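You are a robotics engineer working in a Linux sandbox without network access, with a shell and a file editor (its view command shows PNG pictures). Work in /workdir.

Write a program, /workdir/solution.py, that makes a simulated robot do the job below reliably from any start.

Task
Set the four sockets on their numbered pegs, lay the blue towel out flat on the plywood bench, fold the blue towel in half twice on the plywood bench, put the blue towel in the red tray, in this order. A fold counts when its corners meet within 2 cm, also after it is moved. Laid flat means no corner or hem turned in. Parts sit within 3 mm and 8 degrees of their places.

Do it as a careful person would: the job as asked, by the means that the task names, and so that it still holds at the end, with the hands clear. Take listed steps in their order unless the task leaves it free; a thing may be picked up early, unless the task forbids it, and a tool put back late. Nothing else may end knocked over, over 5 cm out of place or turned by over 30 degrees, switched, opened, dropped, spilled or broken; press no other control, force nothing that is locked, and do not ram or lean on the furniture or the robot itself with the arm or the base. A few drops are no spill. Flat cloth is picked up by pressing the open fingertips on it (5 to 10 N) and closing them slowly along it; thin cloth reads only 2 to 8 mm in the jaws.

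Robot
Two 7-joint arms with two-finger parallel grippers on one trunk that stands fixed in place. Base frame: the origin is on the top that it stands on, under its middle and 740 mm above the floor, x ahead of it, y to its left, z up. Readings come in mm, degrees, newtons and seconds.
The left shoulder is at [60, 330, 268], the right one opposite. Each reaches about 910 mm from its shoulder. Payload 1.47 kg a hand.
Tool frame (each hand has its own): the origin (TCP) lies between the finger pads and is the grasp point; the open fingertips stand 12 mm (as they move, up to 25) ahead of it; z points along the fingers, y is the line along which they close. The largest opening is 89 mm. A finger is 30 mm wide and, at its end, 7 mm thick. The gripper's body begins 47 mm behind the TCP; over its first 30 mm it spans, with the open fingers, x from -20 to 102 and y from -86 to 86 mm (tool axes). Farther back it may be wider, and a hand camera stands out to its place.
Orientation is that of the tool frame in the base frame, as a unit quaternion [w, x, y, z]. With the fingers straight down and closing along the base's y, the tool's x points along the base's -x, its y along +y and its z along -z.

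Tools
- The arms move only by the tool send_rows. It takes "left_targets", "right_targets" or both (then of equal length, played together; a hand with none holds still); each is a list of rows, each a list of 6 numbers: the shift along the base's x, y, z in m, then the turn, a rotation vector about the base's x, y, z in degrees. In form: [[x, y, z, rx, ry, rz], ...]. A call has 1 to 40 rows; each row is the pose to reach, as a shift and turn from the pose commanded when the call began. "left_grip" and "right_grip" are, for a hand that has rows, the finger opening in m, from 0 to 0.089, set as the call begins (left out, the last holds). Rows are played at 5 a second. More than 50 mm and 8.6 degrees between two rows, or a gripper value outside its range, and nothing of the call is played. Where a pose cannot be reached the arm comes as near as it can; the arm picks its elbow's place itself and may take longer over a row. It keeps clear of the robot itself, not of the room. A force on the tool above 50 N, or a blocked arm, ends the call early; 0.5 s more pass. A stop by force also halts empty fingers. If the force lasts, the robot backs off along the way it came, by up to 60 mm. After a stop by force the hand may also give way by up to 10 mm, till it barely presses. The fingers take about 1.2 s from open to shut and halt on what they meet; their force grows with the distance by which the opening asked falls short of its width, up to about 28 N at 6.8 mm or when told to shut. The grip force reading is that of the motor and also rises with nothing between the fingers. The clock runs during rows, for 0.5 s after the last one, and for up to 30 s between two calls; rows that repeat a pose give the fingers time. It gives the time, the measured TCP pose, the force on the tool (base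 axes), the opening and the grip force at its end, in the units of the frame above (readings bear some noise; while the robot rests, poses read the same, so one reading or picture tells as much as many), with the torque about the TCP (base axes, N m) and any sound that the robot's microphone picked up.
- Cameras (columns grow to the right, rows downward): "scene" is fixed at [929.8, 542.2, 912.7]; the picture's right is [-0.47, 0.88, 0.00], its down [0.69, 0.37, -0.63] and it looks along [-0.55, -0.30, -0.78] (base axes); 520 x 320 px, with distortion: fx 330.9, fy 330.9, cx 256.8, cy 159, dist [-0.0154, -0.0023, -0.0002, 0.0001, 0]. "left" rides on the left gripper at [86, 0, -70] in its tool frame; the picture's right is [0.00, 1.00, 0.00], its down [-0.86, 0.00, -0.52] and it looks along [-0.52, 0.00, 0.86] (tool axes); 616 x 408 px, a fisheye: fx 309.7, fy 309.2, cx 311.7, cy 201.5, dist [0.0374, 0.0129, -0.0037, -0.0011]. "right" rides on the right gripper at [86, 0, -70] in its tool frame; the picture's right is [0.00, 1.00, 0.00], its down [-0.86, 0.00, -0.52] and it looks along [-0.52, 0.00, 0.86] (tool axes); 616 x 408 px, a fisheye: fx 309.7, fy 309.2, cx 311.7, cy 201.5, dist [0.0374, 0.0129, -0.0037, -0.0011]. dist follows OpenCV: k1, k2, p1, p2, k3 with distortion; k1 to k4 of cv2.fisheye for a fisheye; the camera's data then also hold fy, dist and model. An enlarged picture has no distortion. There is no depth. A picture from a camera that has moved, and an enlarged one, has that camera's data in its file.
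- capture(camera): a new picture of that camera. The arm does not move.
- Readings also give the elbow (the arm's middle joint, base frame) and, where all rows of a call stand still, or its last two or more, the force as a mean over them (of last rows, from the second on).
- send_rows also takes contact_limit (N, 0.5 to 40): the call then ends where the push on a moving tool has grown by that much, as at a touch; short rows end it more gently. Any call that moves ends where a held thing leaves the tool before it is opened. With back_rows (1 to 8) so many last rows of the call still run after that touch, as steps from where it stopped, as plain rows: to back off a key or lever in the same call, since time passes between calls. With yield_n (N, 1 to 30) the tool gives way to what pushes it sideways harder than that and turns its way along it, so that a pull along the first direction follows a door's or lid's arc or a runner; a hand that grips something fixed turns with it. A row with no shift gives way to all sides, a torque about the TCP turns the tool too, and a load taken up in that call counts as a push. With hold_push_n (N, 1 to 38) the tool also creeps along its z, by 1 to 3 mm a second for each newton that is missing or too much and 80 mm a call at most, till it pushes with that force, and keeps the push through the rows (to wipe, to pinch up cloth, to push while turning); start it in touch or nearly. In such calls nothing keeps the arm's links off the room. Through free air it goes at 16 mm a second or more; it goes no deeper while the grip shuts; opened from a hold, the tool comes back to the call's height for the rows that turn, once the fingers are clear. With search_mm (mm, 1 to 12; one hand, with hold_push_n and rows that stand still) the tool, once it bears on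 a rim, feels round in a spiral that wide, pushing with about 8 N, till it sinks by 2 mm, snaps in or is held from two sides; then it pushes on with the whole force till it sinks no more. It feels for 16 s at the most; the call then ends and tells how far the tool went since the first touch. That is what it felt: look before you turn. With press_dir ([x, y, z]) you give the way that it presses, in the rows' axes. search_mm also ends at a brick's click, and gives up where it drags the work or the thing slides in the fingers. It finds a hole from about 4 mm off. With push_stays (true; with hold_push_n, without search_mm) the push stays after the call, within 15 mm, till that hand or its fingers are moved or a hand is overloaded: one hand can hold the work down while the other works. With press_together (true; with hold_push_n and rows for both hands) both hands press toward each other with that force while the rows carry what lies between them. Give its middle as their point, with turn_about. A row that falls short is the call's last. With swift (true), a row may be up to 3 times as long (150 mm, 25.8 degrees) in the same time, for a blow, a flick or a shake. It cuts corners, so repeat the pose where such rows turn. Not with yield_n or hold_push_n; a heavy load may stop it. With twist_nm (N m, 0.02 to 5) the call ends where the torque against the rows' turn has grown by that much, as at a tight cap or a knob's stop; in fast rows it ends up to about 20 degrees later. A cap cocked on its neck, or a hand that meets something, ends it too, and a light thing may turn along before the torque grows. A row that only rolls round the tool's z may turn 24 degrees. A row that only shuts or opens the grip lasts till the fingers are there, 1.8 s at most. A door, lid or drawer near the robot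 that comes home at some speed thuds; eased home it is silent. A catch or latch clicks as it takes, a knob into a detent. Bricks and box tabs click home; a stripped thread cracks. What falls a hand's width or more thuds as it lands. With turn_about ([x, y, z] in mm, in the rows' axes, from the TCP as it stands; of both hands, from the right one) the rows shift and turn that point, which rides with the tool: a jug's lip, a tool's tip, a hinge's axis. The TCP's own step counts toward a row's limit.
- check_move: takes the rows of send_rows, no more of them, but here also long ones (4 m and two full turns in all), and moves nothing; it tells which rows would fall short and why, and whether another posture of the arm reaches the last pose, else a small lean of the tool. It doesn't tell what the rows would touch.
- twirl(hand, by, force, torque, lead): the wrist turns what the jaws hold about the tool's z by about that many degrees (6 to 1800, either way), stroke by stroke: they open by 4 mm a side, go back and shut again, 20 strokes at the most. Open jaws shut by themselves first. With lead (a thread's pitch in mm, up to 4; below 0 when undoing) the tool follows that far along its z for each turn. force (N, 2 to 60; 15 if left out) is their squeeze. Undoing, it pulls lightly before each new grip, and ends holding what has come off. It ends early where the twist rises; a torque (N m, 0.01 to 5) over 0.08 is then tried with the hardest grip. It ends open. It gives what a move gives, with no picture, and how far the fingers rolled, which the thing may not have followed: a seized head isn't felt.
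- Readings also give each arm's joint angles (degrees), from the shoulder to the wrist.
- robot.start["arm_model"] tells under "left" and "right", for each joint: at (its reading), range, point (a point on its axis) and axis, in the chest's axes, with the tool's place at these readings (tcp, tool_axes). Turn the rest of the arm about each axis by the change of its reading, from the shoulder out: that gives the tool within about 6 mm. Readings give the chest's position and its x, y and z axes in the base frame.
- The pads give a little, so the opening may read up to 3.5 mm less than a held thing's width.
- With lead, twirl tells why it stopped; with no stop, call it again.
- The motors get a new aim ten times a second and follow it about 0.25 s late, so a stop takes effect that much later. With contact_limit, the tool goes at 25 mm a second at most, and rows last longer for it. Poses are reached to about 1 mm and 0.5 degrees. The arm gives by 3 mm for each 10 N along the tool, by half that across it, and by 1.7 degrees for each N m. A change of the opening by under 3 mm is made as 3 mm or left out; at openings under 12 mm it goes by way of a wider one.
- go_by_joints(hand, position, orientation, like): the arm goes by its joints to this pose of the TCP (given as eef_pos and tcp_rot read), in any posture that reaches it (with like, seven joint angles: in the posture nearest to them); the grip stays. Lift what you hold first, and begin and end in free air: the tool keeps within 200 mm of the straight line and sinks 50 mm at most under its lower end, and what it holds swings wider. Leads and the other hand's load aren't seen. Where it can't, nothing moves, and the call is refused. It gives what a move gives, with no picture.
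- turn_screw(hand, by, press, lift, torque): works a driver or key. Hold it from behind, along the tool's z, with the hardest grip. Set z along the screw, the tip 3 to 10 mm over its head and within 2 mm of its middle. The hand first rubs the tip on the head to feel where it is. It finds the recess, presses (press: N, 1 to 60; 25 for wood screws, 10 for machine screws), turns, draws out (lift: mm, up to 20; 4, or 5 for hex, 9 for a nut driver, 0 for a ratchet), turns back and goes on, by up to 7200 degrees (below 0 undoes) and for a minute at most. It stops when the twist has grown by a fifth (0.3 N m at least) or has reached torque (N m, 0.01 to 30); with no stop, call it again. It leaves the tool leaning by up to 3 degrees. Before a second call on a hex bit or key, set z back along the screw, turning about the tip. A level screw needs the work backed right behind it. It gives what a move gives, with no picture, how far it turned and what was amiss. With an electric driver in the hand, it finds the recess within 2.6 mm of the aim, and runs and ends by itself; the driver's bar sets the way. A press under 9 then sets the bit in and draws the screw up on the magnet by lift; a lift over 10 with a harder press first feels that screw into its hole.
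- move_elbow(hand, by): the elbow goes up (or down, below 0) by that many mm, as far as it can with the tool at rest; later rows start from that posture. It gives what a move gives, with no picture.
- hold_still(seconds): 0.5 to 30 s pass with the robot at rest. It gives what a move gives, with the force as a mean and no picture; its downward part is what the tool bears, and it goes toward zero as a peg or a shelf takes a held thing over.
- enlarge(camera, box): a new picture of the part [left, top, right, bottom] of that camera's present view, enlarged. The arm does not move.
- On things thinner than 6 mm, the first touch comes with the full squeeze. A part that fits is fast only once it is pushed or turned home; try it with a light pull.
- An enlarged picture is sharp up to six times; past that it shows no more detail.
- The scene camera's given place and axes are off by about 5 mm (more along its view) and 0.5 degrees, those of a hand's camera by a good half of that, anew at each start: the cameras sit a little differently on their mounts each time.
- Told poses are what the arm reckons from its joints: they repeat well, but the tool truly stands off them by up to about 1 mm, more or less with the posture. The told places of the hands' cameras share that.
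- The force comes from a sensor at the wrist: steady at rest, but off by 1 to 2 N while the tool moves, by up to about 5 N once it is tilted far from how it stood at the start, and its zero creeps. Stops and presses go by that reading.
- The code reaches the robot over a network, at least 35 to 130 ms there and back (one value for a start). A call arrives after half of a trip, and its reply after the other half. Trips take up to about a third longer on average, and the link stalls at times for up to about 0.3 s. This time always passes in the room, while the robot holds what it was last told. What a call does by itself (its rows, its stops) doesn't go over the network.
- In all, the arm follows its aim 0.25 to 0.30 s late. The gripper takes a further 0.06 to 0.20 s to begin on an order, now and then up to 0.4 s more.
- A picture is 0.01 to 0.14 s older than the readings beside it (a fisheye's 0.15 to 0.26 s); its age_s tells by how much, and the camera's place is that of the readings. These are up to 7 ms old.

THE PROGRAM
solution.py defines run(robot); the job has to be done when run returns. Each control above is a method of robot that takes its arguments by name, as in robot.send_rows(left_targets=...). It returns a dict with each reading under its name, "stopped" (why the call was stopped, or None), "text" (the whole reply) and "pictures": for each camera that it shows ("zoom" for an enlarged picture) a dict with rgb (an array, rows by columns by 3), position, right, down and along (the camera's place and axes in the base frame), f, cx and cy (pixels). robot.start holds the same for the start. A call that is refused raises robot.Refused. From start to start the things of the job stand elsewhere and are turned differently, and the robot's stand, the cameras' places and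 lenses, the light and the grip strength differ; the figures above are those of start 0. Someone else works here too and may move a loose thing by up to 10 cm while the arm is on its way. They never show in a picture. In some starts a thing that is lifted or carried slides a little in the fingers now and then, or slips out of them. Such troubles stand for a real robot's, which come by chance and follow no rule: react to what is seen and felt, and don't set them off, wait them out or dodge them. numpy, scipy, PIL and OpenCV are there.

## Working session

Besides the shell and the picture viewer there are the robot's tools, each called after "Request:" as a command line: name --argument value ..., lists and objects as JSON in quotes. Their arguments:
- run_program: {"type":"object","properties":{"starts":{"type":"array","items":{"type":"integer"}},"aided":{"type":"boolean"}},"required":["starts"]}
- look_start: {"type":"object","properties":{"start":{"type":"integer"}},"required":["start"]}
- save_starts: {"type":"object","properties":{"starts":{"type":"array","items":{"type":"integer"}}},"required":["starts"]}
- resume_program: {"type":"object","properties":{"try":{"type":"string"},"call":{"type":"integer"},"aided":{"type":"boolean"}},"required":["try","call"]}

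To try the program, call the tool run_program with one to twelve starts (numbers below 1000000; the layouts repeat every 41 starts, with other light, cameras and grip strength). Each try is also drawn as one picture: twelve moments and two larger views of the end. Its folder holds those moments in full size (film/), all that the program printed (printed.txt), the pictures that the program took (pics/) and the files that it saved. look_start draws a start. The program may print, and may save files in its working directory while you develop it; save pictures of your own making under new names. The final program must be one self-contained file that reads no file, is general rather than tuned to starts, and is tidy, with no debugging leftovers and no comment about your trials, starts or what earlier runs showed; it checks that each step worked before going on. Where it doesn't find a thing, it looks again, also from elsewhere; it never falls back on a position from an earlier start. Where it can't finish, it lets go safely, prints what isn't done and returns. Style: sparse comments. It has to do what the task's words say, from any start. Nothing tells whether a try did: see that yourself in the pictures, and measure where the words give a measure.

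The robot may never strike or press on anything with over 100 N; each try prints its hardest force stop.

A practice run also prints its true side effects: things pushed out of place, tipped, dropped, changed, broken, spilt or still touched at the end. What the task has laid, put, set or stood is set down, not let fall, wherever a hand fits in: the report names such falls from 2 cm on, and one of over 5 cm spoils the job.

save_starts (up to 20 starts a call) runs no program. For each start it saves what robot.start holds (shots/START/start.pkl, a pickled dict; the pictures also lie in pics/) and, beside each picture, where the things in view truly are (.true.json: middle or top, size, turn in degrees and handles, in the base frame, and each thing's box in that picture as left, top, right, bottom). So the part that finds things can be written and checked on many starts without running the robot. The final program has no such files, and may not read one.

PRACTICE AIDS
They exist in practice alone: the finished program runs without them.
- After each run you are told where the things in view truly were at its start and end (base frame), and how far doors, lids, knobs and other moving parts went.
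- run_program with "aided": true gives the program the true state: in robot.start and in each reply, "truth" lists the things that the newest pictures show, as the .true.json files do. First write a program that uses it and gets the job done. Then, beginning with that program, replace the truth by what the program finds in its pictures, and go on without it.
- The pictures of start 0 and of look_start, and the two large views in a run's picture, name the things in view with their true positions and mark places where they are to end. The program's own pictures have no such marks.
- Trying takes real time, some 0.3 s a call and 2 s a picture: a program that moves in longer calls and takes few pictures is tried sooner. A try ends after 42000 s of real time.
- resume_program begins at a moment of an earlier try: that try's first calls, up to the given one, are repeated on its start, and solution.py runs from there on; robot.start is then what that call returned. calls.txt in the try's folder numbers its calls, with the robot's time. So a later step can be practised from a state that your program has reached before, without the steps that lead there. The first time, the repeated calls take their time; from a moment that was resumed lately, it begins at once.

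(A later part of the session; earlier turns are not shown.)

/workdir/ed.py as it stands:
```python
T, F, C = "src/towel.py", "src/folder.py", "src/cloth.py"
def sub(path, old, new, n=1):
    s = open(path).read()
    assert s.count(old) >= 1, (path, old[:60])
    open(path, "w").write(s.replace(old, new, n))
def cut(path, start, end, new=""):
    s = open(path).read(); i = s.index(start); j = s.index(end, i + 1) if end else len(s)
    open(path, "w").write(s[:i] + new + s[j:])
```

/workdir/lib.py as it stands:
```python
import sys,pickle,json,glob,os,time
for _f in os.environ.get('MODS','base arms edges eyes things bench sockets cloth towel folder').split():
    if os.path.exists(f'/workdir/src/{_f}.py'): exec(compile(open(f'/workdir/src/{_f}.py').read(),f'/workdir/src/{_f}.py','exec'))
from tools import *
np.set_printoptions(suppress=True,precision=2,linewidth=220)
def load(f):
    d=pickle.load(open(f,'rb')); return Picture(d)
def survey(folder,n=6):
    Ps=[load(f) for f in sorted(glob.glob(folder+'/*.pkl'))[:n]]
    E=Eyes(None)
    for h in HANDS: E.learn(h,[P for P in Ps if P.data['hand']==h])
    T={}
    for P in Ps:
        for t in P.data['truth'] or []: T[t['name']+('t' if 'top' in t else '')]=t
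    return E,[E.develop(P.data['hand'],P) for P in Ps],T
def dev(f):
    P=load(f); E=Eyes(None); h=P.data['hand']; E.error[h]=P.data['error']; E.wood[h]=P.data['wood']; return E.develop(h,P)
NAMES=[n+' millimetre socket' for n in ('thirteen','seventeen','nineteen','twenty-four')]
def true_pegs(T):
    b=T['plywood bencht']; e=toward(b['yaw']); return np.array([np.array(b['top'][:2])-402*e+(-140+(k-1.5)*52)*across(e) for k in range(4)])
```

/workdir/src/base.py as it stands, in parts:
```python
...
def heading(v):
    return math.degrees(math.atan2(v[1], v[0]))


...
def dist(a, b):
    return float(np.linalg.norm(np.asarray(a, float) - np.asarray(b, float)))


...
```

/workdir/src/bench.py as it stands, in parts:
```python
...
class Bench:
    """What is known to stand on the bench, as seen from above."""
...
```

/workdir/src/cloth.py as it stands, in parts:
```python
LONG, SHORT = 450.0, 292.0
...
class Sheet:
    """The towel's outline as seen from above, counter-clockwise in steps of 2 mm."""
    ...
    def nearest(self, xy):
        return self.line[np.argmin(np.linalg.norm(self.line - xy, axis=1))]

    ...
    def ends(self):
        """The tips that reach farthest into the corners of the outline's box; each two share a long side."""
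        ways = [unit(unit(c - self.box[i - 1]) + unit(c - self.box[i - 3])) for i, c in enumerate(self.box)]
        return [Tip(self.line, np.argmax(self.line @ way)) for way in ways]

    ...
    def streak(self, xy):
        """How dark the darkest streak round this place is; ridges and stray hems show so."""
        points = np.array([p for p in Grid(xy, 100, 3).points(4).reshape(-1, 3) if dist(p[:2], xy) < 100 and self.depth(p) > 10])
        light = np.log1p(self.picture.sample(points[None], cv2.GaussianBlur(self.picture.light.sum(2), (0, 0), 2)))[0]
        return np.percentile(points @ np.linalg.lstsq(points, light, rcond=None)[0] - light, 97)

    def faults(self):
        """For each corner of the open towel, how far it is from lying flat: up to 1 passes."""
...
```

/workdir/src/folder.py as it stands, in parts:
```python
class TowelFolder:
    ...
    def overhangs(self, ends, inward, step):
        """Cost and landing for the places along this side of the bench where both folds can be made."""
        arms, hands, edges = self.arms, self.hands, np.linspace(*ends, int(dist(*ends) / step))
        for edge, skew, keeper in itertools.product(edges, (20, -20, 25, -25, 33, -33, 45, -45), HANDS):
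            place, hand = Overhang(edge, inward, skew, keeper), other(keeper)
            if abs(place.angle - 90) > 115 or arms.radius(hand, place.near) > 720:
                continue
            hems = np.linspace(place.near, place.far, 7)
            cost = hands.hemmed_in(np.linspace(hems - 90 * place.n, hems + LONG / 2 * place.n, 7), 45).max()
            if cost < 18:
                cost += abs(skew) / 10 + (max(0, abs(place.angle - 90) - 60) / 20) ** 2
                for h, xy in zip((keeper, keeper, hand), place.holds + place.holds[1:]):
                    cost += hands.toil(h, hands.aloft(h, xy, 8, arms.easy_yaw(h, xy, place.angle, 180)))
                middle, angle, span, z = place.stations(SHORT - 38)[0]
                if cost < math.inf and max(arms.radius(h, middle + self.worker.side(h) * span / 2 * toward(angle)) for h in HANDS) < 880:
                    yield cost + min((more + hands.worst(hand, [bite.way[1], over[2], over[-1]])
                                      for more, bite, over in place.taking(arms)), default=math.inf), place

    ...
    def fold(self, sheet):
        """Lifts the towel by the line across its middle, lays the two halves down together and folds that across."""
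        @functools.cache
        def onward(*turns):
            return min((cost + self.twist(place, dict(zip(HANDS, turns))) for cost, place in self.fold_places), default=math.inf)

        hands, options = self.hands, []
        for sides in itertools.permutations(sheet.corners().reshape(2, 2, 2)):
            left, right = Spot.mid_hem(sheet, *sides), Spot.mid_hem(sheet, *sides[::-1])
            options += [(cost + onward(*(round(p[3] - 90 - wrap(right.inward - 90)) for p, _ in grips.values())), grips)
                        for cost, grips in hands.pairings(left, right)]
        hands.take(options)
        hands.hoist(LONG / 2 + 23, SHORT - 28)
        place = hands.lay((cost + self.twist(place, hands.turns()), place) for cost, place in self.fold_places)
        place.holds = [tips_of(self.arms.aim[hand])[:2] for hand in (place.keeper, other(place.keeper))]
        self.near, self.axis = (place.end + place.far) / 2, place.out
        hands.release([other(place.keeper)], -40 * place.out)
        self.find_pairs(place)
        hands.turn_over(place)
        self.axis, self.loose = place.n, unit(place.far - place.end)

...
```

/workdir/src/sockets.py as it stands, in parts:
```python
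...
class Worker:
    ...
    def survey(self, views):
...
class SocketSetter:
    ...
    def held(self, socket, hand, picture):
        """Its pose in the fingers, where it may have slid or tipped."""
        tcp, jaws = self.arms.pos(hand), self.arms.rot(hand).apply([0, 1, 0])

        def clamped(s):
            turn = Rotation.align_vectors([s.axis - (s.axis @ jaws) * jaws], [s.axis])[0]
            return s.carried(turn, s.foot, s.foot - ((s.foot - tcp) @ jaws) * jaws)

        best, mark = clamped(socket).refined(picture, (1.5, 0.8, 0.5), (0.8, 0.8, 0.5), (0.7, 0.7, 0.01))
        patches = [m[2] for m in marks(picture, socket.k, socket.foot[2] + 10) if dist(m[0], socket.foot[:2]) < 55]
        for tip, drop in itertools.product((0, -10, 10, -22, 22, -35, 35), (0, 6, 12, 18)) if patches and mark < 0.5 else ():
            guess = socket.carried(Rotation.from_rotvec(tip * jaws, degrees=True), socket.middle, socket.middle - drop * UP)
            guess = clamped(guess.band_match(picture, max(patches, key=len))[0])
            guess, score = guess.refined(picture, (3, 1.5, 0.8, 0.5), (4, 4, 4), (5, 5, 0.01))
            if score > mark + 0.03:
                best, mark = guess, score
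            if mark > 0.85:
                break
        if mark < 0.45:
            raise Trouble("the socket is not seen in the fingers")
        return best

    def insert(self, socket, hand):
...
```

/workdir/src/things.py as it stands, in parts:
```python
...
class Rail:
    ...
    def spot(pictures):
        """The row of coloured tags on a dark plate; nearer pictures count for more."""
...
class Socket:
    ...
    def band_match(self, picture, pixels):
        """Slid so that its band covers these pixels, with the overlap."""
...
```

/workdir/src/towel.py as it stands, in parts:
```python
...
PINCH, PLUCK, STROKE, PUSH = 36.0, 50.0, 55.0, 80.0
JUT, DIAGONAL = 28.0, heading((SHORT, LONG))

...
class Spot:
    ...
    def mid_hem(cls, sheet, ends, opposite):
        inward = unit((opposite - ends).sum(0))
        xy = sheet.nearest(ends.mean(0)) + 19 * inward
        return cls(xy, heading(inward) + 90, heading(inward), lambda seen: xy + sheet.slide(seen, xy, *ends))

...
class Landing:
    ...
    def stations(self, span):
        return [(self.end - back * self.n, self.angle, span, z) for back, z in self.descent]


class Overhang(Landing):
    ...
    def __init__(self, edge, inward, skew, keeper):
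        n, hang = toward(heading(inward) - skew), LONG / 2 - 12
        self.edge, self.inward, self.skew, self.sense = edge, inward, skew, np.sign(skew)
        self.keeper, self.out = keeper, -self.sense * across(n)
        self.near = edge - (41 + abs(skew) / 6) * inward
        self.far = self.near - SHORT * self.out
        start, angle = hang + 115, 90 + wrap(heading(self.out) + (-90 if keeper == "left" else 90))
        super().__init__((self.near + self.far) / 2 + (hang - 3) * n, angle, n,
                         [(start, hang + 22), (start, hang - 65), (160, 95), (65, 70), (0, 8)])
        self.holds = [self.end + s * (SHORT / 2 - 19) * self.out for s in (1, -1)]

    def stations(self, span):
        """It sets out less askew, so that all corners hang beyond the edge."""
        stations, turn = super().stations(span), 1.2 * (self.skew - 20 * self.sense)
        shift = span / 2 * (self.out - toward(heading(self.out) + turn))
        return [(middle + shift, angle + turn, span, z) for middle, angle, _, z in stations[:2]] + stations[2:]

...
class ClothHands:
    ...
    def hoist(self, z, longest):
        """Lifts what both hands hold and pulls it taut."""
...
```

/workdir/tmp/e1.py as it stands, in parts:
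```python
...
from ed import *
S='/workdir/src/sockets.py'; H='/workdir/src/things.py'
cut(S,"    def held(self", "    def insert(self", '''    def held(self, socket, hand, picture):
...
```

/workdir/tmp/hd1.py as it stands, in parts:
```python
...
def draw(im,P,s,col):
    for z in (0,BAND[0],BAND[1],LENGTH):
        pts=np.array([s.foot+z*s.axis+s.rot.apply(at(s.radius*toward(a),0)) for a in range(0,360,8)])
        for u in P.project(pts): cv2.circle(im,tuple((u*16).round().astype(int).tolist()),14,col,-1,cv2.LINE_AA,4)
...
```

```bash
cd /workdir && python3 - <<'E'
from ed import *
S="src/sockets.py"
sub(S,"guess = clamped(guess.band_match(picture, max(patches, key=len))[0])","guess = clamped(max((guess.band_match(picture, patch) for patch in patches), key=lambda match: match[1])[0])")
sub(T,"JUT, DIAGONAL = 28.0, heading((SHORT, LONG))","INSET, JUT, DIAGONAL = 14.0, 28.0, heading((SHORT, LONG))")
sub(T,"sheet.nearest(ends.mean(0)) + 19 * inward","sheet.nearest(ends.mean(0)) + INSET * inward")
sub(T,"(SHORT / 2 - 19) * self.out","(SHORT / 2 - INSET) * self.out")
sub(F,"place.stations(SHORT - 38)","place.stations(SHORT - 2 * INSET)")
sub(F,"hands.hoist(LONG / 2 + 23, SHORT - 28)","hands.hoist(LONG / 2 + 23, SHORT - 2 * INSET + 10)")
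E
cat > tmp/st.py <<'E'
import sys,re; sys.path.insert(0,'/workdir')
from lib import *
for d in sorted(glob.glob('runs/132_*')+glob.glob('runs/126_*')):
    log=open(d+'/log.txt').read()
    E,Ps,T=survey(d); B=Bench(); B.rail=Rail.spot(Ps); B.draw(Ps)
    for m in re.finditer(r'#(\d+)\] LOOK Sheet\(area (\d+)',log):
        if int(m[2])<60: continue
        P=dev(glob.glob(f'{d}/{int(m[1]):03d}_*.pkl')[0]); t=[t for t in P.data['truth'] if 'towel' in t['name']][0]
        s=Sheet(B,[P],np.array(t['centre'][:2])); tips=s.ends(); f=s.faults()
        if f.max()<1.1: continue
        idx=[int(np.argmin(np.linalg.norm(s.line-x.xy,axis=1))) for x in tips]; N=len(s.line)
        arc=lambda i,j:2*min((idx[i]-idx[j])%N,(idx[j]-idx[i])%N)
        nxt=re.search(r'STEP (\w+)',log[m.end():]); C=np.array(t['own_corners'])[:,:2]
        print(d[5:],m[1],'id',[int(np.argmin(np.linalg.norm(C-x.xy,axis=1))) for x in tips],'f',f.round(1),'flaw',[round(x.flaw) for x in tips],'streak',[round(1000*s.streak(x.xy)) for x in tips],'hems',[(round(dist(tips[i].xy,tips[j].xy)),arc(i,j)) for i,j in((0,1),(2,3))],nxt and nxt[1])
E
python3 tmp/st.py
```

```text
126_start104 40 id [0, 1, 2, 3] f [0.9 0.8 0.8 1.5] flaw [5, 4, 5, 14] streak [32, 22, 63, 25] hems [(448, 452), (447, 456)] flatten
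126_start104 42 id [0, 1, 2, 3] f [0.8 0.4 0.5 1.3] flaw [4, 4, 4, 13] streak [36, 23, 20, 26] hems [(450, 456), (448, 456)] spread
126_start104 43 id [0, 1, 2, 3] f [0.9 0.4 0.6 1.4] flaw [4, 3, 6, 14] streak [36, 23, 23, 30] hems [(448, 452), (449, 458)] spread
126_start104 44 id [0, 1, 2, 3] f [1.  0.4 0.5 1.5] flaw [4, 3, 3, 15] streak [32, 19, 24, 37] hems [(448, 452), (451, 460)] gather
126_start107 60 id [3, 2, 1, 0] f [5.6 1.2 0.7 5.7] flaw [6, 5, 5, 28] streak [25, 29, 25, 233] hems [(446, 450), (443, 450)] spread
126_start114 44 id [3, 2, 1, 0] f [3.2 0.7 0.7 3.2] flaw [4, 2, 5, 4] streak [26, 25, 34, 55] hems [(446, 448), (442, 446)] spread
126_start115 50 id [3, 2, 1, 0] f [3.3 0.9 0.4 3.3] flaw [5, 4, 3, 9] streak [19, 31, 26, 52] hems [(444, 448), (444, 448)] spread
126_start115 53 id [3, 2, 1, 0] f [0.8 1.1 1.1 0.7] flaw [4, 9, 4, 7] streak [45, 67, 21, 25] hems [(442, 446), (442, 446)] flatten
126_start98 45 id [1, 0, 3, 2] f [3.4 1.6 0.6 3.5] flaw [4, 4, 4, 9] streak [35, 22, 16, 112] hems [(442, 448), (442, 448)] spread
126_start98 62 id [2, 0, 3, 2] f [17.8  3.1  1.7 17.7] flaw [11, 4, 3, 8] streak [45, 55, 24, 53] hems [(503, 520), (438, 460)] spread
126_start98 65 id [2, 0, 3, 2] f [17.5  2.5  1.5 17.5] flaw [10, 4, 15, 4] streak [57, 106, 24, 66] hems [(496, 508), (434, 458)] gather
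126_start98 75 id [1, 0, 3, 2] f [1.1 0.6 0.8 0.7] flaw [11, 4, 7, 7] streak [39, 31, 42, 19] hems [(436, 440), (436, 442)] smooth
132_start116 45 id [0, 1, 2, 3] f [0.5 0.6 1.2 1.2] flaw [5, 6, 4, 5] streak [21, 22, 24, 34] hems [(437, 442), (428, 432)] fold
132_start119 44 id [2, 3, 0, 1] f [1.1 1.9 1.9 0.7] flaw [6, 10, 8, 4] streak [33, 21, 43, 54] hems [(441, 450), (436, 442)] spread
132_start119 47 id [2, 3, 0, 1] f [0.5 1.9 1.9 0.4] flaw [4, 4, 6, 3] streak [25, 22, 59, 30] hems [(446, 450), (442, 446)] flatten
132_start121 50 id [3, 2, 1, 0] f [4.4 1.6 0.8 4.3] flaw [8, 5, 5, 6] streak [83, 29, 27, 63] hems [(449, 458), (438, 442)] spread
132_start121 53 id [3, 2, 1, 0] f [3.1 0.7 0.6 3.1] flaw [4, 3, 4, 9] streak [23, 32, 36, 221] hems [(445, 448), (443, 446)] spread
132_start123 53 id [1, 0, 3, 2] f [11.2 11.2  2.1  3.9] flaw [16, 6, 5, 26] streak [170, 33, 93, 256] hems [(298, 302), (430, 454)] gather
132_start123 66 id [1, 0, 3, 2] f [5.6 1.9 0.9 5.5] flaw [14, 5, 5, 6] streak [52, 30, 25, 195] hems [(431, 442), (440, 446)] spread
132_start123 69 id [1, 0, 3, 2] f [2.9 0.7 0.5 2.8] flaw [12, 4, 4, 4] streak [36, 31, 39, 98] hems [(434, 440), (440, 446)] spread
132_start123 72 id [1, 0, 3, 2] f [6.3 1.1 1.1 6.3] flaw [11, 5, 4, 21] streak [28, 24, 19, 263] hems [(440, 446), (446, 452)] gather
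132_start124 42 id [1, 0, 3, 2] f [2.7 0.6 1.2 2.8] flaw [5, 3, 10, 6] streak [18, 20, 71, 103] hems [(445, 448), (436, 444)] flatten
132_start124 45 id [1, 0, 3, 2] f [1.2 1.8 1.9 1. ] flaw [5, 4, 6, 2] streak [23, 23, 22, 22] hems [(427, 432), (435, 442)] flatten
132_start124 47 id [1, 0, 3, 2] f [1.  2.2 2.2 1.1] flaw [4, 3, 6, 2] streak [22, 30, 17, 19] hems [(430, 434), (438, 444)] spread
132_start124 51 id [1, 0, 3, 2] f [3.5 1.5 1.  3.4] flaw [22, 5, 5, 8] streak [26, 26, 20, 61] hems [(448, 466), (445, 450)] flatten
132_start124 53 id [1, 0, 3, 2] f [0.4 2.1 2.2 1.2] flaw [4, 3, 6, 4] streak [20, 31, 19, 23] hems [(446, 450), (446, 452)] flatten
132_start124 55 id [1, 0, 3, 2] f [0.3 2.3 2.4 1.2] flaw [3, 4, 7, 3] streak [23, 27, 17, 20] hems [(444, 450), (447, 452)] spread
132_start126 43 id [2, 3, 0, 1] f [0.6 0.6 0.7 1.3] flaw [5, 5, 7, 13] streak [24, 18, 26, 27] hems [(443, 448), (447, 456)] flatten
132_start126 45 id [2, 3, 0, 1] f [1.  0.5 0.5 1.4] flaw [6, 5, 5, 14] streak [43, 19, 21, 41] hems [(443, 448), (450, 458)] spread
132_start126 48 id [2, 3, 0, 1] f [0.5 1.2 1.3 1.1] flaw [5, 5, 5, 11] streak [18, 17, 24, 22] hems [(441, 444), (442, 448)] flatten
132_start126 68 id [1, 0, 3, 2] f [2.3 6.4 6.5 2.2] flaw [6, 27, 30, 22] streak [31, 80, 219, 164] hems [(414, 424), (429, 448)] gather
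132_start127 53 id [3, 2, 1, 0] f [5.7 1.2 2.  5.8] flaw [17, 4, 2, 36] streak [23, 32, 66, 108] hems [(429, 434), (430, 438)] gather
132_start128 40 id [1, 0, 3, 2] f [0.9 2.1 2.2 1.1] flaw [5, 6, 8, 6] streak [29, 19, 161, 108] hems [(446, 450), (431, 438)] flatten
132_start128 42 id [1, 0, 3, 2] f [0.8 1.7 1.7 1.2] flaw [5, 4, 7, 5] streak [27, 22, 146, 107] hems [(443, 448), (433, 438)] spread
```

```bash
cd /workdir && grep -A1 -E "LOOK" runs/132_start124/log.txt | cut -c1-260 | sed -n 4,24p; H=300 python3 looks.py 4 132_124:44,45,47,51
```

```text
[315.9 #42] LOOK Sheet(area 94.0 box 456x289 hid 0 ([ 355. -210.] a104 f10) ([622. 135.] a89 f6) ([426. 289.] a95 f4) ([127. -41.] a89 f2)) misfit [31, 102, 147] faults [2.9 0.7 1.2 2.9]
 T [[121, -40, 1], [423, 296, 2], [627, 137, 1], [354, -213, 1]] 0.95 27.0 01,23,03,12,02,13: [452, 444, 290, 259, 536, 514]
--
[336.4 #44] LOOK Sheet(area 96.4 box 458x290 hid 0 ([ 363. -212.] a96 f4) ([649. 124.] a83 f4) ([424. 292.] a95 f5) ([139. -40.] a89 f4)) misfit [17, 86, 134] faults [0.5 0.5 0.8 0.4]
 T [[132, -40, 1], [422, 300, 2], [654, 126, 1], [363, -214, -1]] 0.97 9.0 01,23,03,12,02,13: [447, 448, 289, 290, 548, 517]
--
[360.9 #45] LOOK Sheet(area 91.9 box 452x292 hid 0 ([ 350. -224.] a103 f7) ([631. 110.] a88 f3) ([413. 291.] a86 f5) ([153. -46.] a89 f3)) misfit [26, 84, 130] faults [1.3 1.7 1.7 1. ]
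 T [[146, -43, 1], [411, 298, 2], [636, 111, 1], [355, -230, -21]] 0.93 8.0 01,23,03,12,02,13: [432, 442, 281, 293, 514, 531]
--
[385.6 #47] LOOK Sheet(area 91.3 box 455x290 hid 0 ([ 346. -225.] a99 f5) ([631. 108.] a89 f3) ([412. 289.] a86 f5) ([153. -54.] a88 f4)) misfit [27, 88, 133] faults [1.  2.2 2.3 1.3]
 T [[147, -54, 1], [410, 296, 2], [636, 111, 1], [353, -229, -30]] 0.93 7.0 01,23,03,12,02,13: [438, 443, 272, 292, 516, 529]
--
[446.1 #51] LOOK Sheet(area 97.5 box 454x294 hid 0 ([ 370. -215.] a94 f5) ([633. 144.] a95 f6) ([423. 310.] a89 f3) ([147. -41.] a90 f5)) misfit [15, 89, 135] faults [1.4 0.5 1.  1.5]
 T [[141, -43, 1], [421, 316, 2], [639, 146, 1], [369, -219, -8]] 0.98 17.0 01,23,03,12,02,13: [455, 454, 288, 276, 533, 538]
--
[467.4 #53] LOOK Sheet(area 97.1 box 452x292 hid 0 ([ 377. -196.] a100 f6) ([671. 140.] a88 f4) ([443. 316.] a89 f3) ([172. -39.] a88 f4)) misfit [25, 100, 144] faults [0.4 2.2 2.3 1.2]
 T [[165, -37, 1], [441, 323, 3], [676, 144, 1], [385, -201, -27]] 0.98 10.0 01,23,03,12,02,13: [454, 452, 276, 295, 542, 528]
--
[498.4 #55] LOOK Sheet(area 96.7 box 453x291 hid 0 ([671. 142.] a87 f3) ([441. 314.] a91 f3) ([174. -40.] a89 f3) ([ 377. -197.] a99 f6)) misfit [25, 100, 145] faults [0.3 2.3 2.3 1.3]
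 T [[166, -40, 1], [441, 322, 3], [676, 144, 1], [385, -201, -31]] 0.98 7.0 01,23,03,12,02,13: [455, 452, 274, 295, 542, 527]
--
```

View /workdir/tmp/m.png

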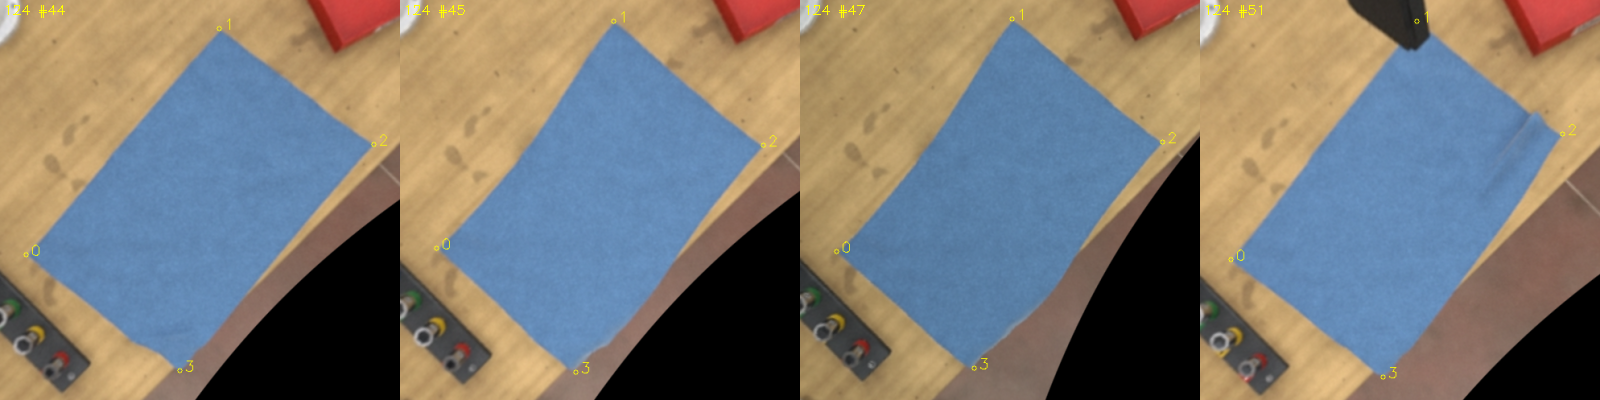

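```bash
cd /workdir && cat tmp/off.py; cat src/bench.py; grep -h "lay  -> Land" runs/132_*/log.txt runs/126_*/log.txt | sed 's/.*Land/Land/' | sort | uniq -c | sort -rn | head -30
```

```text
import sys,glob,pickle,time,json,os; sys.path.insert(0,'/workdir'); os.chdir('/workdir/tmp')
from solution import *
def things(k):
    out={}
    for f in sorted(glob.glob(f'/workdir/shots/{k}/pics/*.true.json')):
        for t in json.load(open(f))['things']:
            if 'top' in t or t['name'] not in out: out[t['name']]=t
    return out
def layout(k):
    T=things(k); b=T['plywood bench']; c=np.array(b['top'][:2]); e=toward(b['yaw'])
    A=Arms.__new__(Arms); A.shoulder={'left':np.array([60,330,268.]),'right':np.array([60,-330,268.])}; A.now={'t':0}
    W=Worker.__new__(Worker); W.arms=A; W.eyes=None; W.bench=B=Bench()
    L,S=np.array(b['size'])/2+5
    B.corners=np.array([c+i*L*e+j*S*across(e) for i,j in ((-1,-1),(1,-1),(1,1),(-1,1))])
    xy=B.grid.points()[...,:2]-c; B.top=(abs(xy@e)<L)&(abs(xy@across(e))<S); B.wall=xy@across(e)>S-15
    B.cloth=np.zeros_like(B.top)
    B.rail=Rail(c-402*e-140*across(e),b['yaw']+90); B.sockets={k: Socket(k, at(B.rail.peg(k), 12)) for k in range(4)}
    F=TowelFolder(W); F.tray=Tray.__new__(Tray); t=T['red tray']; F.tray.middle=np.array(t['top'][:2]); F.tray.yaw=t['yaw']+90; F.hands.map_room(F.tray)
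    F.stand={45:'A',90:'B',-90:'D'}[round(b['yaw'])]; F.find_edge=lambda e,i:e
    return F
if __name__=='__main__':
  ims=[]
  for k in range(41):
    F=layout(k); t=time.time(); F.plan_folds(); P=F.fold_places; B=F.bench; H=F.hands
    print(k,F.stand,B.corners.mean(0).round(),F.tray.middle.round(),round(F.tray.yaw),len(P),round(time.time()-t,1),[(round(c,1),p.keeper[0],p.skew,p.near.round().tolist()) for c,p in P[:1]],sorted({(p.keeper[0],p.skew) for c,p in P}))
    im=np.zeros(B.grid.shape+(3,),np.uint8); im[B.top]=(120,160,200); im[H.clear<0]=(0,0,160); im[B.wall]=(160,80,0)
    for c,p in P[:1]:
        q=np.array([p.near,p.far,p.far+225*p.n,p.near+225*p.n]); cv2.polylines(im,[(B.grid.cells(q)).astype(np.int32)],True,(255,255,255),1)
    im=np.ascontiguousarray(im[::-1][60:300,60:235]); cv2.putText(im,str(k),(0,15),0,0.5,(255,255,255)); ims.append(im)
  while len(ims)%9: ims.append(0*ims[0])
  cv2.imwrite('m.png',np.vstack([np.hstack(ims[i:i+9]) for i in range(0,len(ims),9)]))
WALL_TOP, RIM_TOP = 100.0, 30.0


class Bench:
    """What is known to stand on the bench, as seen from above."""

    def __init__(self):
        self.grid = Grid((350, 0), (750, 1000), 5)
        self.lookup = self.grid.lookup
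        self.rail, self.sockets = None, {}

    def votes(self, pictures, kind, z):
        """In how many pictures each cell at height z is of that kind."""
        points, total = self.grid.points(z), 0
        for picture in pictures:
            steep = np.linalg.norm(points[..., :2] - picture.pos[:2], axis=2) < 1.9 * (picture.pos[2] - z)
            total = total + steep * picture.sample(points, kind(picture).astype(np.float32))
        return total

    def draw(self, pictures):
        wood = self.votes(pictures, woody, 0) > 0.6
        self.wood = ndimage.binary_opening(wood, np.ones((3, 3)))
        labels = ndimage.label(self.wood)[0]
        self.wood = (np.bincount(labels.ravel()) > 400)[labels] & self.wood
        box = cv2.boxPoints(cv2.minAreaRect(cv2.findNonZero(self.wood.astype(np.uint8))))
        self.top = cv2.fillConvexPoly(np.zeros(wood.shape, np.uint8), box.round().astype(np.int32), 1) > 0
        self.corners = self.grid.xy(box)
        self.wall = self.backboard(pictures)
        self.cloth = self.largest((self.votes(pictures, clothy, 10) > 0.6) & ~wood)
        self.tray = self.largest((self.votes(pictures, lambda p: dyed(p, 0), 15) > 0.6) & ~wood)
        self.relief = ndimage.grey_dilation(np.maximum(WALL_TOP * self.wall, RIM_TOP * self.tray), 3)

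    def backboard(self, pictures):
        """All that lies beyond the side on which blue paint stands."""
        def blue(side):
            line = np.linspace(at(side[0], 50), at(side[1], 50), 60)[None]
            seen = np.concatenate([p.sample(line, p.tint)[p.shows(line)] @ [-1, 1] > 0.7 for p in pictures])
            return (seen.sum() + 1) / (len(seen) + 2)

        a, b = max(zip(self.corners, np.roll(self.corners, -1, 0)), key=blue)
        return (self.grid.points()[..., :2] - a) @ unit(a + b - 2 * self.corners.mean(0)) > -10

    def largest(self, mask):
        """The largest broad patch that lies within the plywood's outline."""
        labels = ndimage.label(ndimage.binary_opening(mask & self.top, np.ones((5, 5))))[0]
        return ndimage.binary_fill_holes(labels == 1 + np.argmax(np.bincount(labels.ravel(), minlength=2)[1:]))

    def height(self, xy, without=None, margin=2.0, cloth=55.0):
        top = np.maximum(self.lookup(self.relief, xy), RAIL_TOP * (self.rail.gap(xy) < margin))
        top = np.maximum(top, cloth * self.lookup(self.cloth, xy))
        discs = [(self.rail.peg(k), 7, PEG_TOP) for k in range(4)] + [(np.zeros(2), 50, 125)]
        for k, socket in self.sockets.items():
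            if k != without:
                z = socket.middle[2] + (LENGTH / 2 if abs(socket.axis[2]) > 0.85 else socket.radius)
                discs += [(socket.middle[:2] + d * socket.axis[:2], socket.radius + 0.5, z) for d in (-14, 0, 14)]
        centres, radii, heights = (np.array(v) for v in zip(*discs))
        inside = ((xy[..., None, :] - centres) ** 2).sum(-1) < (radii + margin) ** 2
        return np.maximum(top, (inside * heights).max(-1))

    def candidates(self, pictures, k):
        """Where the k-th socket may be, likeliest first."""
        spots = []
        ring = 38 * np.array([toward(a) for a in range(0, 360, 20)])
        for picture in pictures:
            for xy, area, _ in marks(picture, k, 10):
                if (dist(xy, self.rail.tag(k)) > 16 and self.lookup(self.wood, xy + ring).mean() > 0.25
                        and not self.lookup(self.tray | self.wall, xy)):
                    weight = min(area, 150) * (0.1 if self.lookup(self.cloth, xy) else 1)
                    spots.append((xy - 0.6 * RADII[k] * unit(picture.pos[:2] - xy), weight))
        found = []
        while spots:
            support = [sum(w for b, w in spots if dist(a, b) < 20) for a, _ in spots]
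            middle = spots[int(np.argmax(support))][0]
            near = [spot for spot in spots if dist(spot[0], middle) < 20]
            found.append(np.average([xy for xy, _ in near], 0, [w for _, w in near]))
            spots = [spot for spot in spots if dist(spot[0], middle) > 35]
        return found

    def clearing(self, k, near):
        """Open places on the bench, roomy and close ones first."""
        cells = self.grid.points()[::6, ::6, :2].reshape(-1, 2)
        filled = ndimage.binary_closing(self.wood, np.ones((11, 11)))
        room = self.lookup(ndimage.distance_transform_edt(filled) * self.grid.step, cells)
        room = np.minimum(room, self.rail.gap(cells))
        for j, socket in self.sockets.items():
            if j != k:
                room = np.minimum(room, np.linalg.norm(cells - socket.middle[:2], axis=1) - 20)
        worth = 5 * np.minimum(room, 80) - np.linalg.norm(cells - near, axis=1) - 5 * np.maximum(130 - cells[:, 0], 0)
        places = []
        for i in np.argsort(-worth):
            if room[i] > 45 and len(places) < 6 and all(dist(cells[i], p) > 70 for p in places):
                places.append(cells[i])
        return places
     20 Land([460.   0.] 50 n [ 0.8 -0.6])
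     11 Land([300. 120.] 80 n [-1.   0.2])
     10 Land([420. 200.] 130 n [0.8 0.6])
      8 Land([300. 220.] 90 n [-1.  0.])
      6 Land([320. 200.] 90 n [-1.  0.])
      6 Land([300. 160.] 80 n [-1.   0.2])
      5 Land([280. 260.] 90 n [-1.  0.])
      4 Land([300. 140.] 80 n [-1.   0.2])
      4 Land([300. 100.] 80 n [-1.   0.2])
      3 Land([440. 220.] 130 n [0.8 0.6])
      3 Land([440. -20.] 50 n [ 0.8 -0.6])
      3 Land([340. 160.] 90 n [-1.  0.])
      3 Land([320. 140.] 90 n [-1.  0.])
      3 Land([280. 140.] 50 n [-0.8  0.6])
      2 Land([320. 180.] 90 n [-1.  0.])
      2 Land([300. 240.] 90 n [-1.  0.])
      2 Land([280. 120.] 80 n [-1.   0.2])
      1 Land([460.  20.] 50 n [ 0.8 -0.6])
      1 Land([300. 180.] 50 n [-0.8  0.6])
      1 Land([300. 160.] 40 n [-0.6  0.8])
      1 Land([280. 240.] 90 n [-1.  0.])
      1 Land([280. 160.] 50 n [-0.8  0.6])
      1 Land([260. 260.] 90 n [-1.  0.])
```

```bash
cd /workdir && cat src/arms.py
```

```text
def fingertip(opening):
    return 25 - 13 * (opening / OPEN) ** 2.6


def hand_points(opening):
    """The hand's outside, in tool axes."""
    steps = ((0, 0), (7, 0), (7, 9), (13, 19), (13, 32), (23, 42), (38, 58))
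    fingers = [(x, side * (opening / 2 + out), fingertip(opening) - back)
               for x in np.linspace(-15, 15, 5) for out, back in steps for side in (1, -1)]
    blocks = (((-20, 20), (-45, -15, 15, 45), (-47,)), ((-38, 38), (-45, -15, 15, 45), (-70, -100, -150, -210)),
              ((-72,), (-25, 0, 25), (-85, -105, -125)), ((55, 75, 102), (-18, 0, 18), (-52, -85)))
    return np.array(fingers + [p for block in blocks for p in itertools.product(*block)], float)


def hand_gap(a, b):
    if dist(a[:3], b[:3]) > 480:
        return math.inf
    return spatial.distance.cdist(*(p[:3] + tool_rot(p).apply(hand_points(40)) for p in (a, b))).min()


def turn_rate(a, b):
    """By how much the tool would turn from a to b at its highest rate on the way."""
    rots = [tool_rot(p) for p in np.linspace(a, b, 13)]
    return 12 * math.degrees(max((r * s.inv()).magnitude() for r, s in zip(rots, rots[1:])))


class Arms:
    """Both arms in absolute terms. Yaw is not wrapped, so that it follows the last joint."""

    def __init__(self, robot):
        self.robot = robot
        self.now = {}
        self.aim = {}
        self.moving = False
        self.note(robot.start)
        model = robot.start["arm_model"]
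        self.shoulder = {h: np.array(model[h]["point"][0]) + robot.start["chest position"] for h in HANDS}
        for hand in HANDS:
            sign = -np.sign(model[hand]["axis"][0][2])
            self.aim[hand] = pose(self.pos(hand), 0, self.azimuth(hand, self.pos(hand)) + sign * self.joints(hand)[6])
            self.settle(hand)

    def note(self, reply):
        self.now.update({k: v for k, v in reply.items() if k != "pictures"})
        return reply

    def pos(self, hand):
        return np.array(self.now[hand + "_eef_pos"], float)

    def rot(self, hand):
        w, x, y, z = self.now[hand + "_tcp_rot"]
        return Rotation.from_quat([x, y, z, w])

    def force(self, hand):
        return np.array(self.now[hand + "_wrist_force"], float)

    def width(self, hand):
        return float(self.now[hand + "_grip_width"])

    def joints(self, hand):
        return np.array(self.now[hand + "_joint angles"], float)

    def outward(self, hand, xy):
        return unit(np.asarray(xy[:2]) - self.shoulder[hand][:2])

    def azimuth(self, hand, xy):
        return heading(self.outward(hand, xy))

    def radius(self, hand, xy):
        return dist(xy[:2], self.shoulder[hand][:2])

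    def wrist(self, hand, p):
        """Where the wrist comes to stand, from the shoulder."""
        return p[:3] + swing(p[4:]).apply(at(-76 * self.outward(hand, p), 247)) - self.shoulder[hand]

    def stretch(self, hand, p):
        wrist = self.wrist(hand, p)
        if wrist[2] < 0 and math.hypot(*wrist[:2]) < 300:
            wrist[2] = 0
        return float(np.linalg.norm(wrist))

    def wrist_angles(self, hand, p):
        """About how far the wrist is bent and the last joint stands from its middle, with the elbow up."""
        wrist, plain = self.wrist(hand, p), p[3] - self.azimuth(hand, p)
        span = np.linalg.norm(wrist)
        dip = math.acos(min(1, (span ** 2 + FOREARM ** 2 - UPPER_ARM ** 2) / (2 * FOREARM * span))) - math.asin(wrist[2] / span)
        forearm = tool_rot(p).apply(at(math.cos(dip) * unit(wrist[:2]), -math.sin(dip)), inverse=True)
        return heading((forearm[2], math.hypot(*forearm[:2]))), abs(plain + wrap(heading(forearm) - plain))

    def strain(self, hand, p):
        """How awkward a pose is for the arm."""
        (bend, twist), stretch = self.wrist_angles(hand, p), self.stretch(hand, p)
        apart = min(self.radius(other(hand), p[:3] + swing(p[4:]).apply(UP * back)) for back in (80, 247))
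        if twist > 205 or not 130 < stretch < 665 or apart < 228 or abs(heading(self.wrist(hand, p))) > 135:
            return math.inf
        excess = ((26 - bend) / 3, (twist - 150) / 8, (190 - stretch) / 25, (stretch - 570) / 40, (280 - apart) / 30)
        return (twist / 100) ** 2 + sum(max(0, e) ** 2 for e in excess) + math.hypot(*p[4:]) / 30

    def reaching(self, hand, xy, z, yaw=None):
        """Fingers as nearly down as the arm's length allows."""
        yaw = self.aim[hand][3] if yaw is None else yaw
        out = self.outward(hand, xy)
        sense = 1 if self.stretch(hand, pose(xy, z, yaw)) > 400 else -1
        for lean in range(0, 64, 3):
            p = pose(xy, z, yaw, sense * lean * out)
            if 190 < self.stretch(hand, p) < 620:
                break
        return p

    def settle(self, hand):
        """Take the measured pose as the commanded one."""
        self.aim[hand] = pose_of(self.pos(hand), self.rot(hand), self.aim[hand][3])

    def easy_yaw(self, hand, xy, yaw, period=360.0):
        """The equivalent of yaw that keeps the last joint nearest its middle."""
        middle = self.azimuth(hand, xy)
        return middle + wrap(yaw - middle, period)

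    def here(self, hand, xy=None, z=None, yaw=None, lean=None):
        now = self.aim[hand]
        return pose(now if xy is None else xy, now[2] if z is None else z,
                    now[3] if yaw is None else yaw, now[4:] if lean is None else lean)

    def rows(self, hand, poses):
        """Past half a turn the rotation vector grows on instead of flipping."""
        start, turn, rows = self.aim[hand], np.zeros(3), []
        for p in poses:
            short = (tool_rot(p) * tool_rot(start).inv()).as_rotvec(degrees=True)
            turn = min(short, short - 360 * unit(short), key=lambda v: dist(v, turn))
            rows.append(np.r_[(p[:3] - start[:3]) / 1000, turn].tolist())
        return rows

    def send(self, tracks, grips=None, **options):
        """One call; tracks maps a hand to its poses, row by row. Tells whether it was cut short."""
        for hand, poses in tracks.items():
            options[hand + "_targets"] = self.rows(hand, poses)
        for hand, opening in (grips or {}).items():
            options[hand + "_grip"] = float(np.clip(opening, 0, OPEN)) / 1000
        try:
            reply = self.note(self.robot.send_rows(**options))
        except self.robot.Refused as refusal:
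            raise Trouble("a move was refused") from refusal
        self.moving = True
        halt = reply["stopped"] or next((key for key in reply if "out of reach" in key), None)
        for hand, poses in tracks.items():
            self.aim[hand] = np.array(poses[-1], float)
            if halt or "hold_push_n" in options:
                self.settle(hand)
        return halt

    def tracks(self, ways, speed):
        """Rows through the way points of each hand, leg by leg in step."""
        here = {h: self.aim[h] for h in ways}
        tracks = {h: [] for h in ways}
        for leg in range(len(next(iter(ways.values())))):
            count = 0
            for h in ways:
                step = ways[h][leg] - here[h]
                sinking = step[2] < 0 and ways[h][leg][2] < 130
                count = max(count, math.ceil(np.linalg.norm(step[:3]) / min(speed / 5, 48) - 0.01),
                            math.ceil(-step[2] / 18 - 0.01) * sinking,
                            math.ceil(turn_rate(here[h], ways[h][leg]) / 8.3 - 0.01))
            for h in ways:
                tracks[h] += list(np.linspace(here[h], ways[h][leg], count + 1)[1:])
                here[h] = ways[h][leg]
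        return {h: t or [ways[h][-1]] for h, t in tracks.items()}

    def way(self, hand, goal, z, start=None):
        """Up to height z, round the arm's own foot, and down."""
        start = self.aim[hand] if start is None else start
        a, b = raised(start, max(0, z - start[2])), raised(goal, max(0, z - goal[2]))
        points, first, last = [a], self.azimuth(hand, a), self.azimuth(hand, b)
        nearest = min(self.radius(hand, p) for p in np.linspace(a, b, 11))
        if nearest < 220 and abs(last - first) > 30:
            for share in np.linspace(0, 1, 2 + int(abs(last - first) / 30))[1:-1]:
                radius = max(230, (1 - share) * self.radius(hand, a) + share * self.radius(hand, b))
                xy = self.shoulder[hand][:2] + radius * toward(first + share * (last - first))
                points.append(np.r_[xy, (a + share * (b - a))[2:]])
        return points + [b, goal]

    def withdraw(self, hand, z):
        """Up to height z; where that is barred, back along the fingers or away from the robot."""
        for _ in range(4):
            p = self.aim[hand]
            if p[2] > z - 3 or not self.attempt({hand: [self.here(hand, z=z)]}):
                return
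            p = self.aim[hand]
            for way in (swing(p[4:]).apply(UP), at(unit(p[:2]), 1), at(self.outward(hand, p), 1),
                        at(self.outward(other(hand), p), 0.3)):
                steps = [p + np.r_[d * way, 0, 0, 0] for d in (10, 20, 30)]
                if self.possible({hand: steps}) and not self.attempt({hand: steps[-1:]}):
                    break

    def astray(self, hand):
        """Whether the upper arm has rolled so far that rows may soon lead nowhere."""
        return abs(self.joints(hand)[2]) > 65

    def lift_elbow(self, hand):
        if self.astray(hand):
            with contextlib.suppress(self.robot.Refused):
                self.note(self.robot.move_elbow(hand=hand, by=200))

    def unwind(self, hand, goal, like):
        self.withdraw(hand, 220)
        x, y, z, w = tool_rot(goal).as_quat()
        try:
            self.note(self.robot.go_by_joints(hand=hand, position=goal[:3].tolist(), orientation=[w, x, y, z], like=like))
        except self.robot.Refused:
            return
        self.aim[hand], self.moving = goal, True
        self.settle(hand)

    def clashes(self, tracks):
        """Whether these rows bring one hand against the other."""
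        least = min(12, hand_gap(*self.aim.values()) - 2)
        return any(hand_gap(*row) < least for row in zip(*(tracks.get(h, itertools.repeat(self.aim[h])) for h in HANDS)))

    def possible(self, ways):
        if self.clashes(self.tracks(ways, 240)):
            return False
        here = {h: self.aim[h] for h in ways}
        tracks = {h: [] for h in ways}
        for leg in zip(*ways.values()):
            if all(np.allclose(p, here[h]) for h, p in zip(ways, leg)):
                continue
            count = 1 + int(max(np.abs(p - here[h])[3:].sum() for h, p in zip(ways, leg)) / 60)
            for h, p in zip(ways, leg):
                tracks[h] += list(np.linspace(here[h], p, count + 1)[1:])
                here[h] = p
        if not any(tracks.values()):
            return True
        picks = np.unique(np.linspace(0, max(map(len, tracks.values())) - 1, 40).round().astype(int))
        try:
            reply = self.robot.check_move(**{h + "_targets": self.rows(h, np.array(t)[picks]) for h, t in tracks.items()})
        except self.robot.Refused:
            return False
        return not any("fall short" in key for key in reply)

    def attempt(self, ways, speed=240.0, grips=None, **options):
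        tracks = self.tracks(ways, speed)
        if self.clashes(tracks):
            return "the hands would touch"
        while True:
            total = len(next(iter(tracks.values())))
            count = 1
            while count < min(40, total) and all(
                    np.abs(t[count][3:] - self.aim[h][3:]).sum() < 170 for h, t in tracks.items()):
                count += 1
            halt = self.send({h: t[:count] for h, t in tracks.items()}, grips, **options)
            if halt or count == total:
                return halt
            tracks, grips = {h: t[count:] for h, t in tracks.items()}, None

    def follow(self, ways, **options):
        halt = self.attempt(ways, **options)
        if halt:
            raise Trouble("a move was cut short: " + halt)

    def move(self, hand, *way, grip=None, **options):
        self.follow({hand: list(way)}, grips=None if grip is None else {hand: grip}, **options)

    def grip(self, hands, opening, rows=1, **options):
        hands = [hands] if isinstance(hands, str) else hands
        self.send({h: [self.aim[h]] * rows for h in hands}, {h: opening for h in hands}, **options)

    def wait(self, seconds):
        self.note(self.robot.hold_still(seconds=seconds))
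        self.moving = False
```

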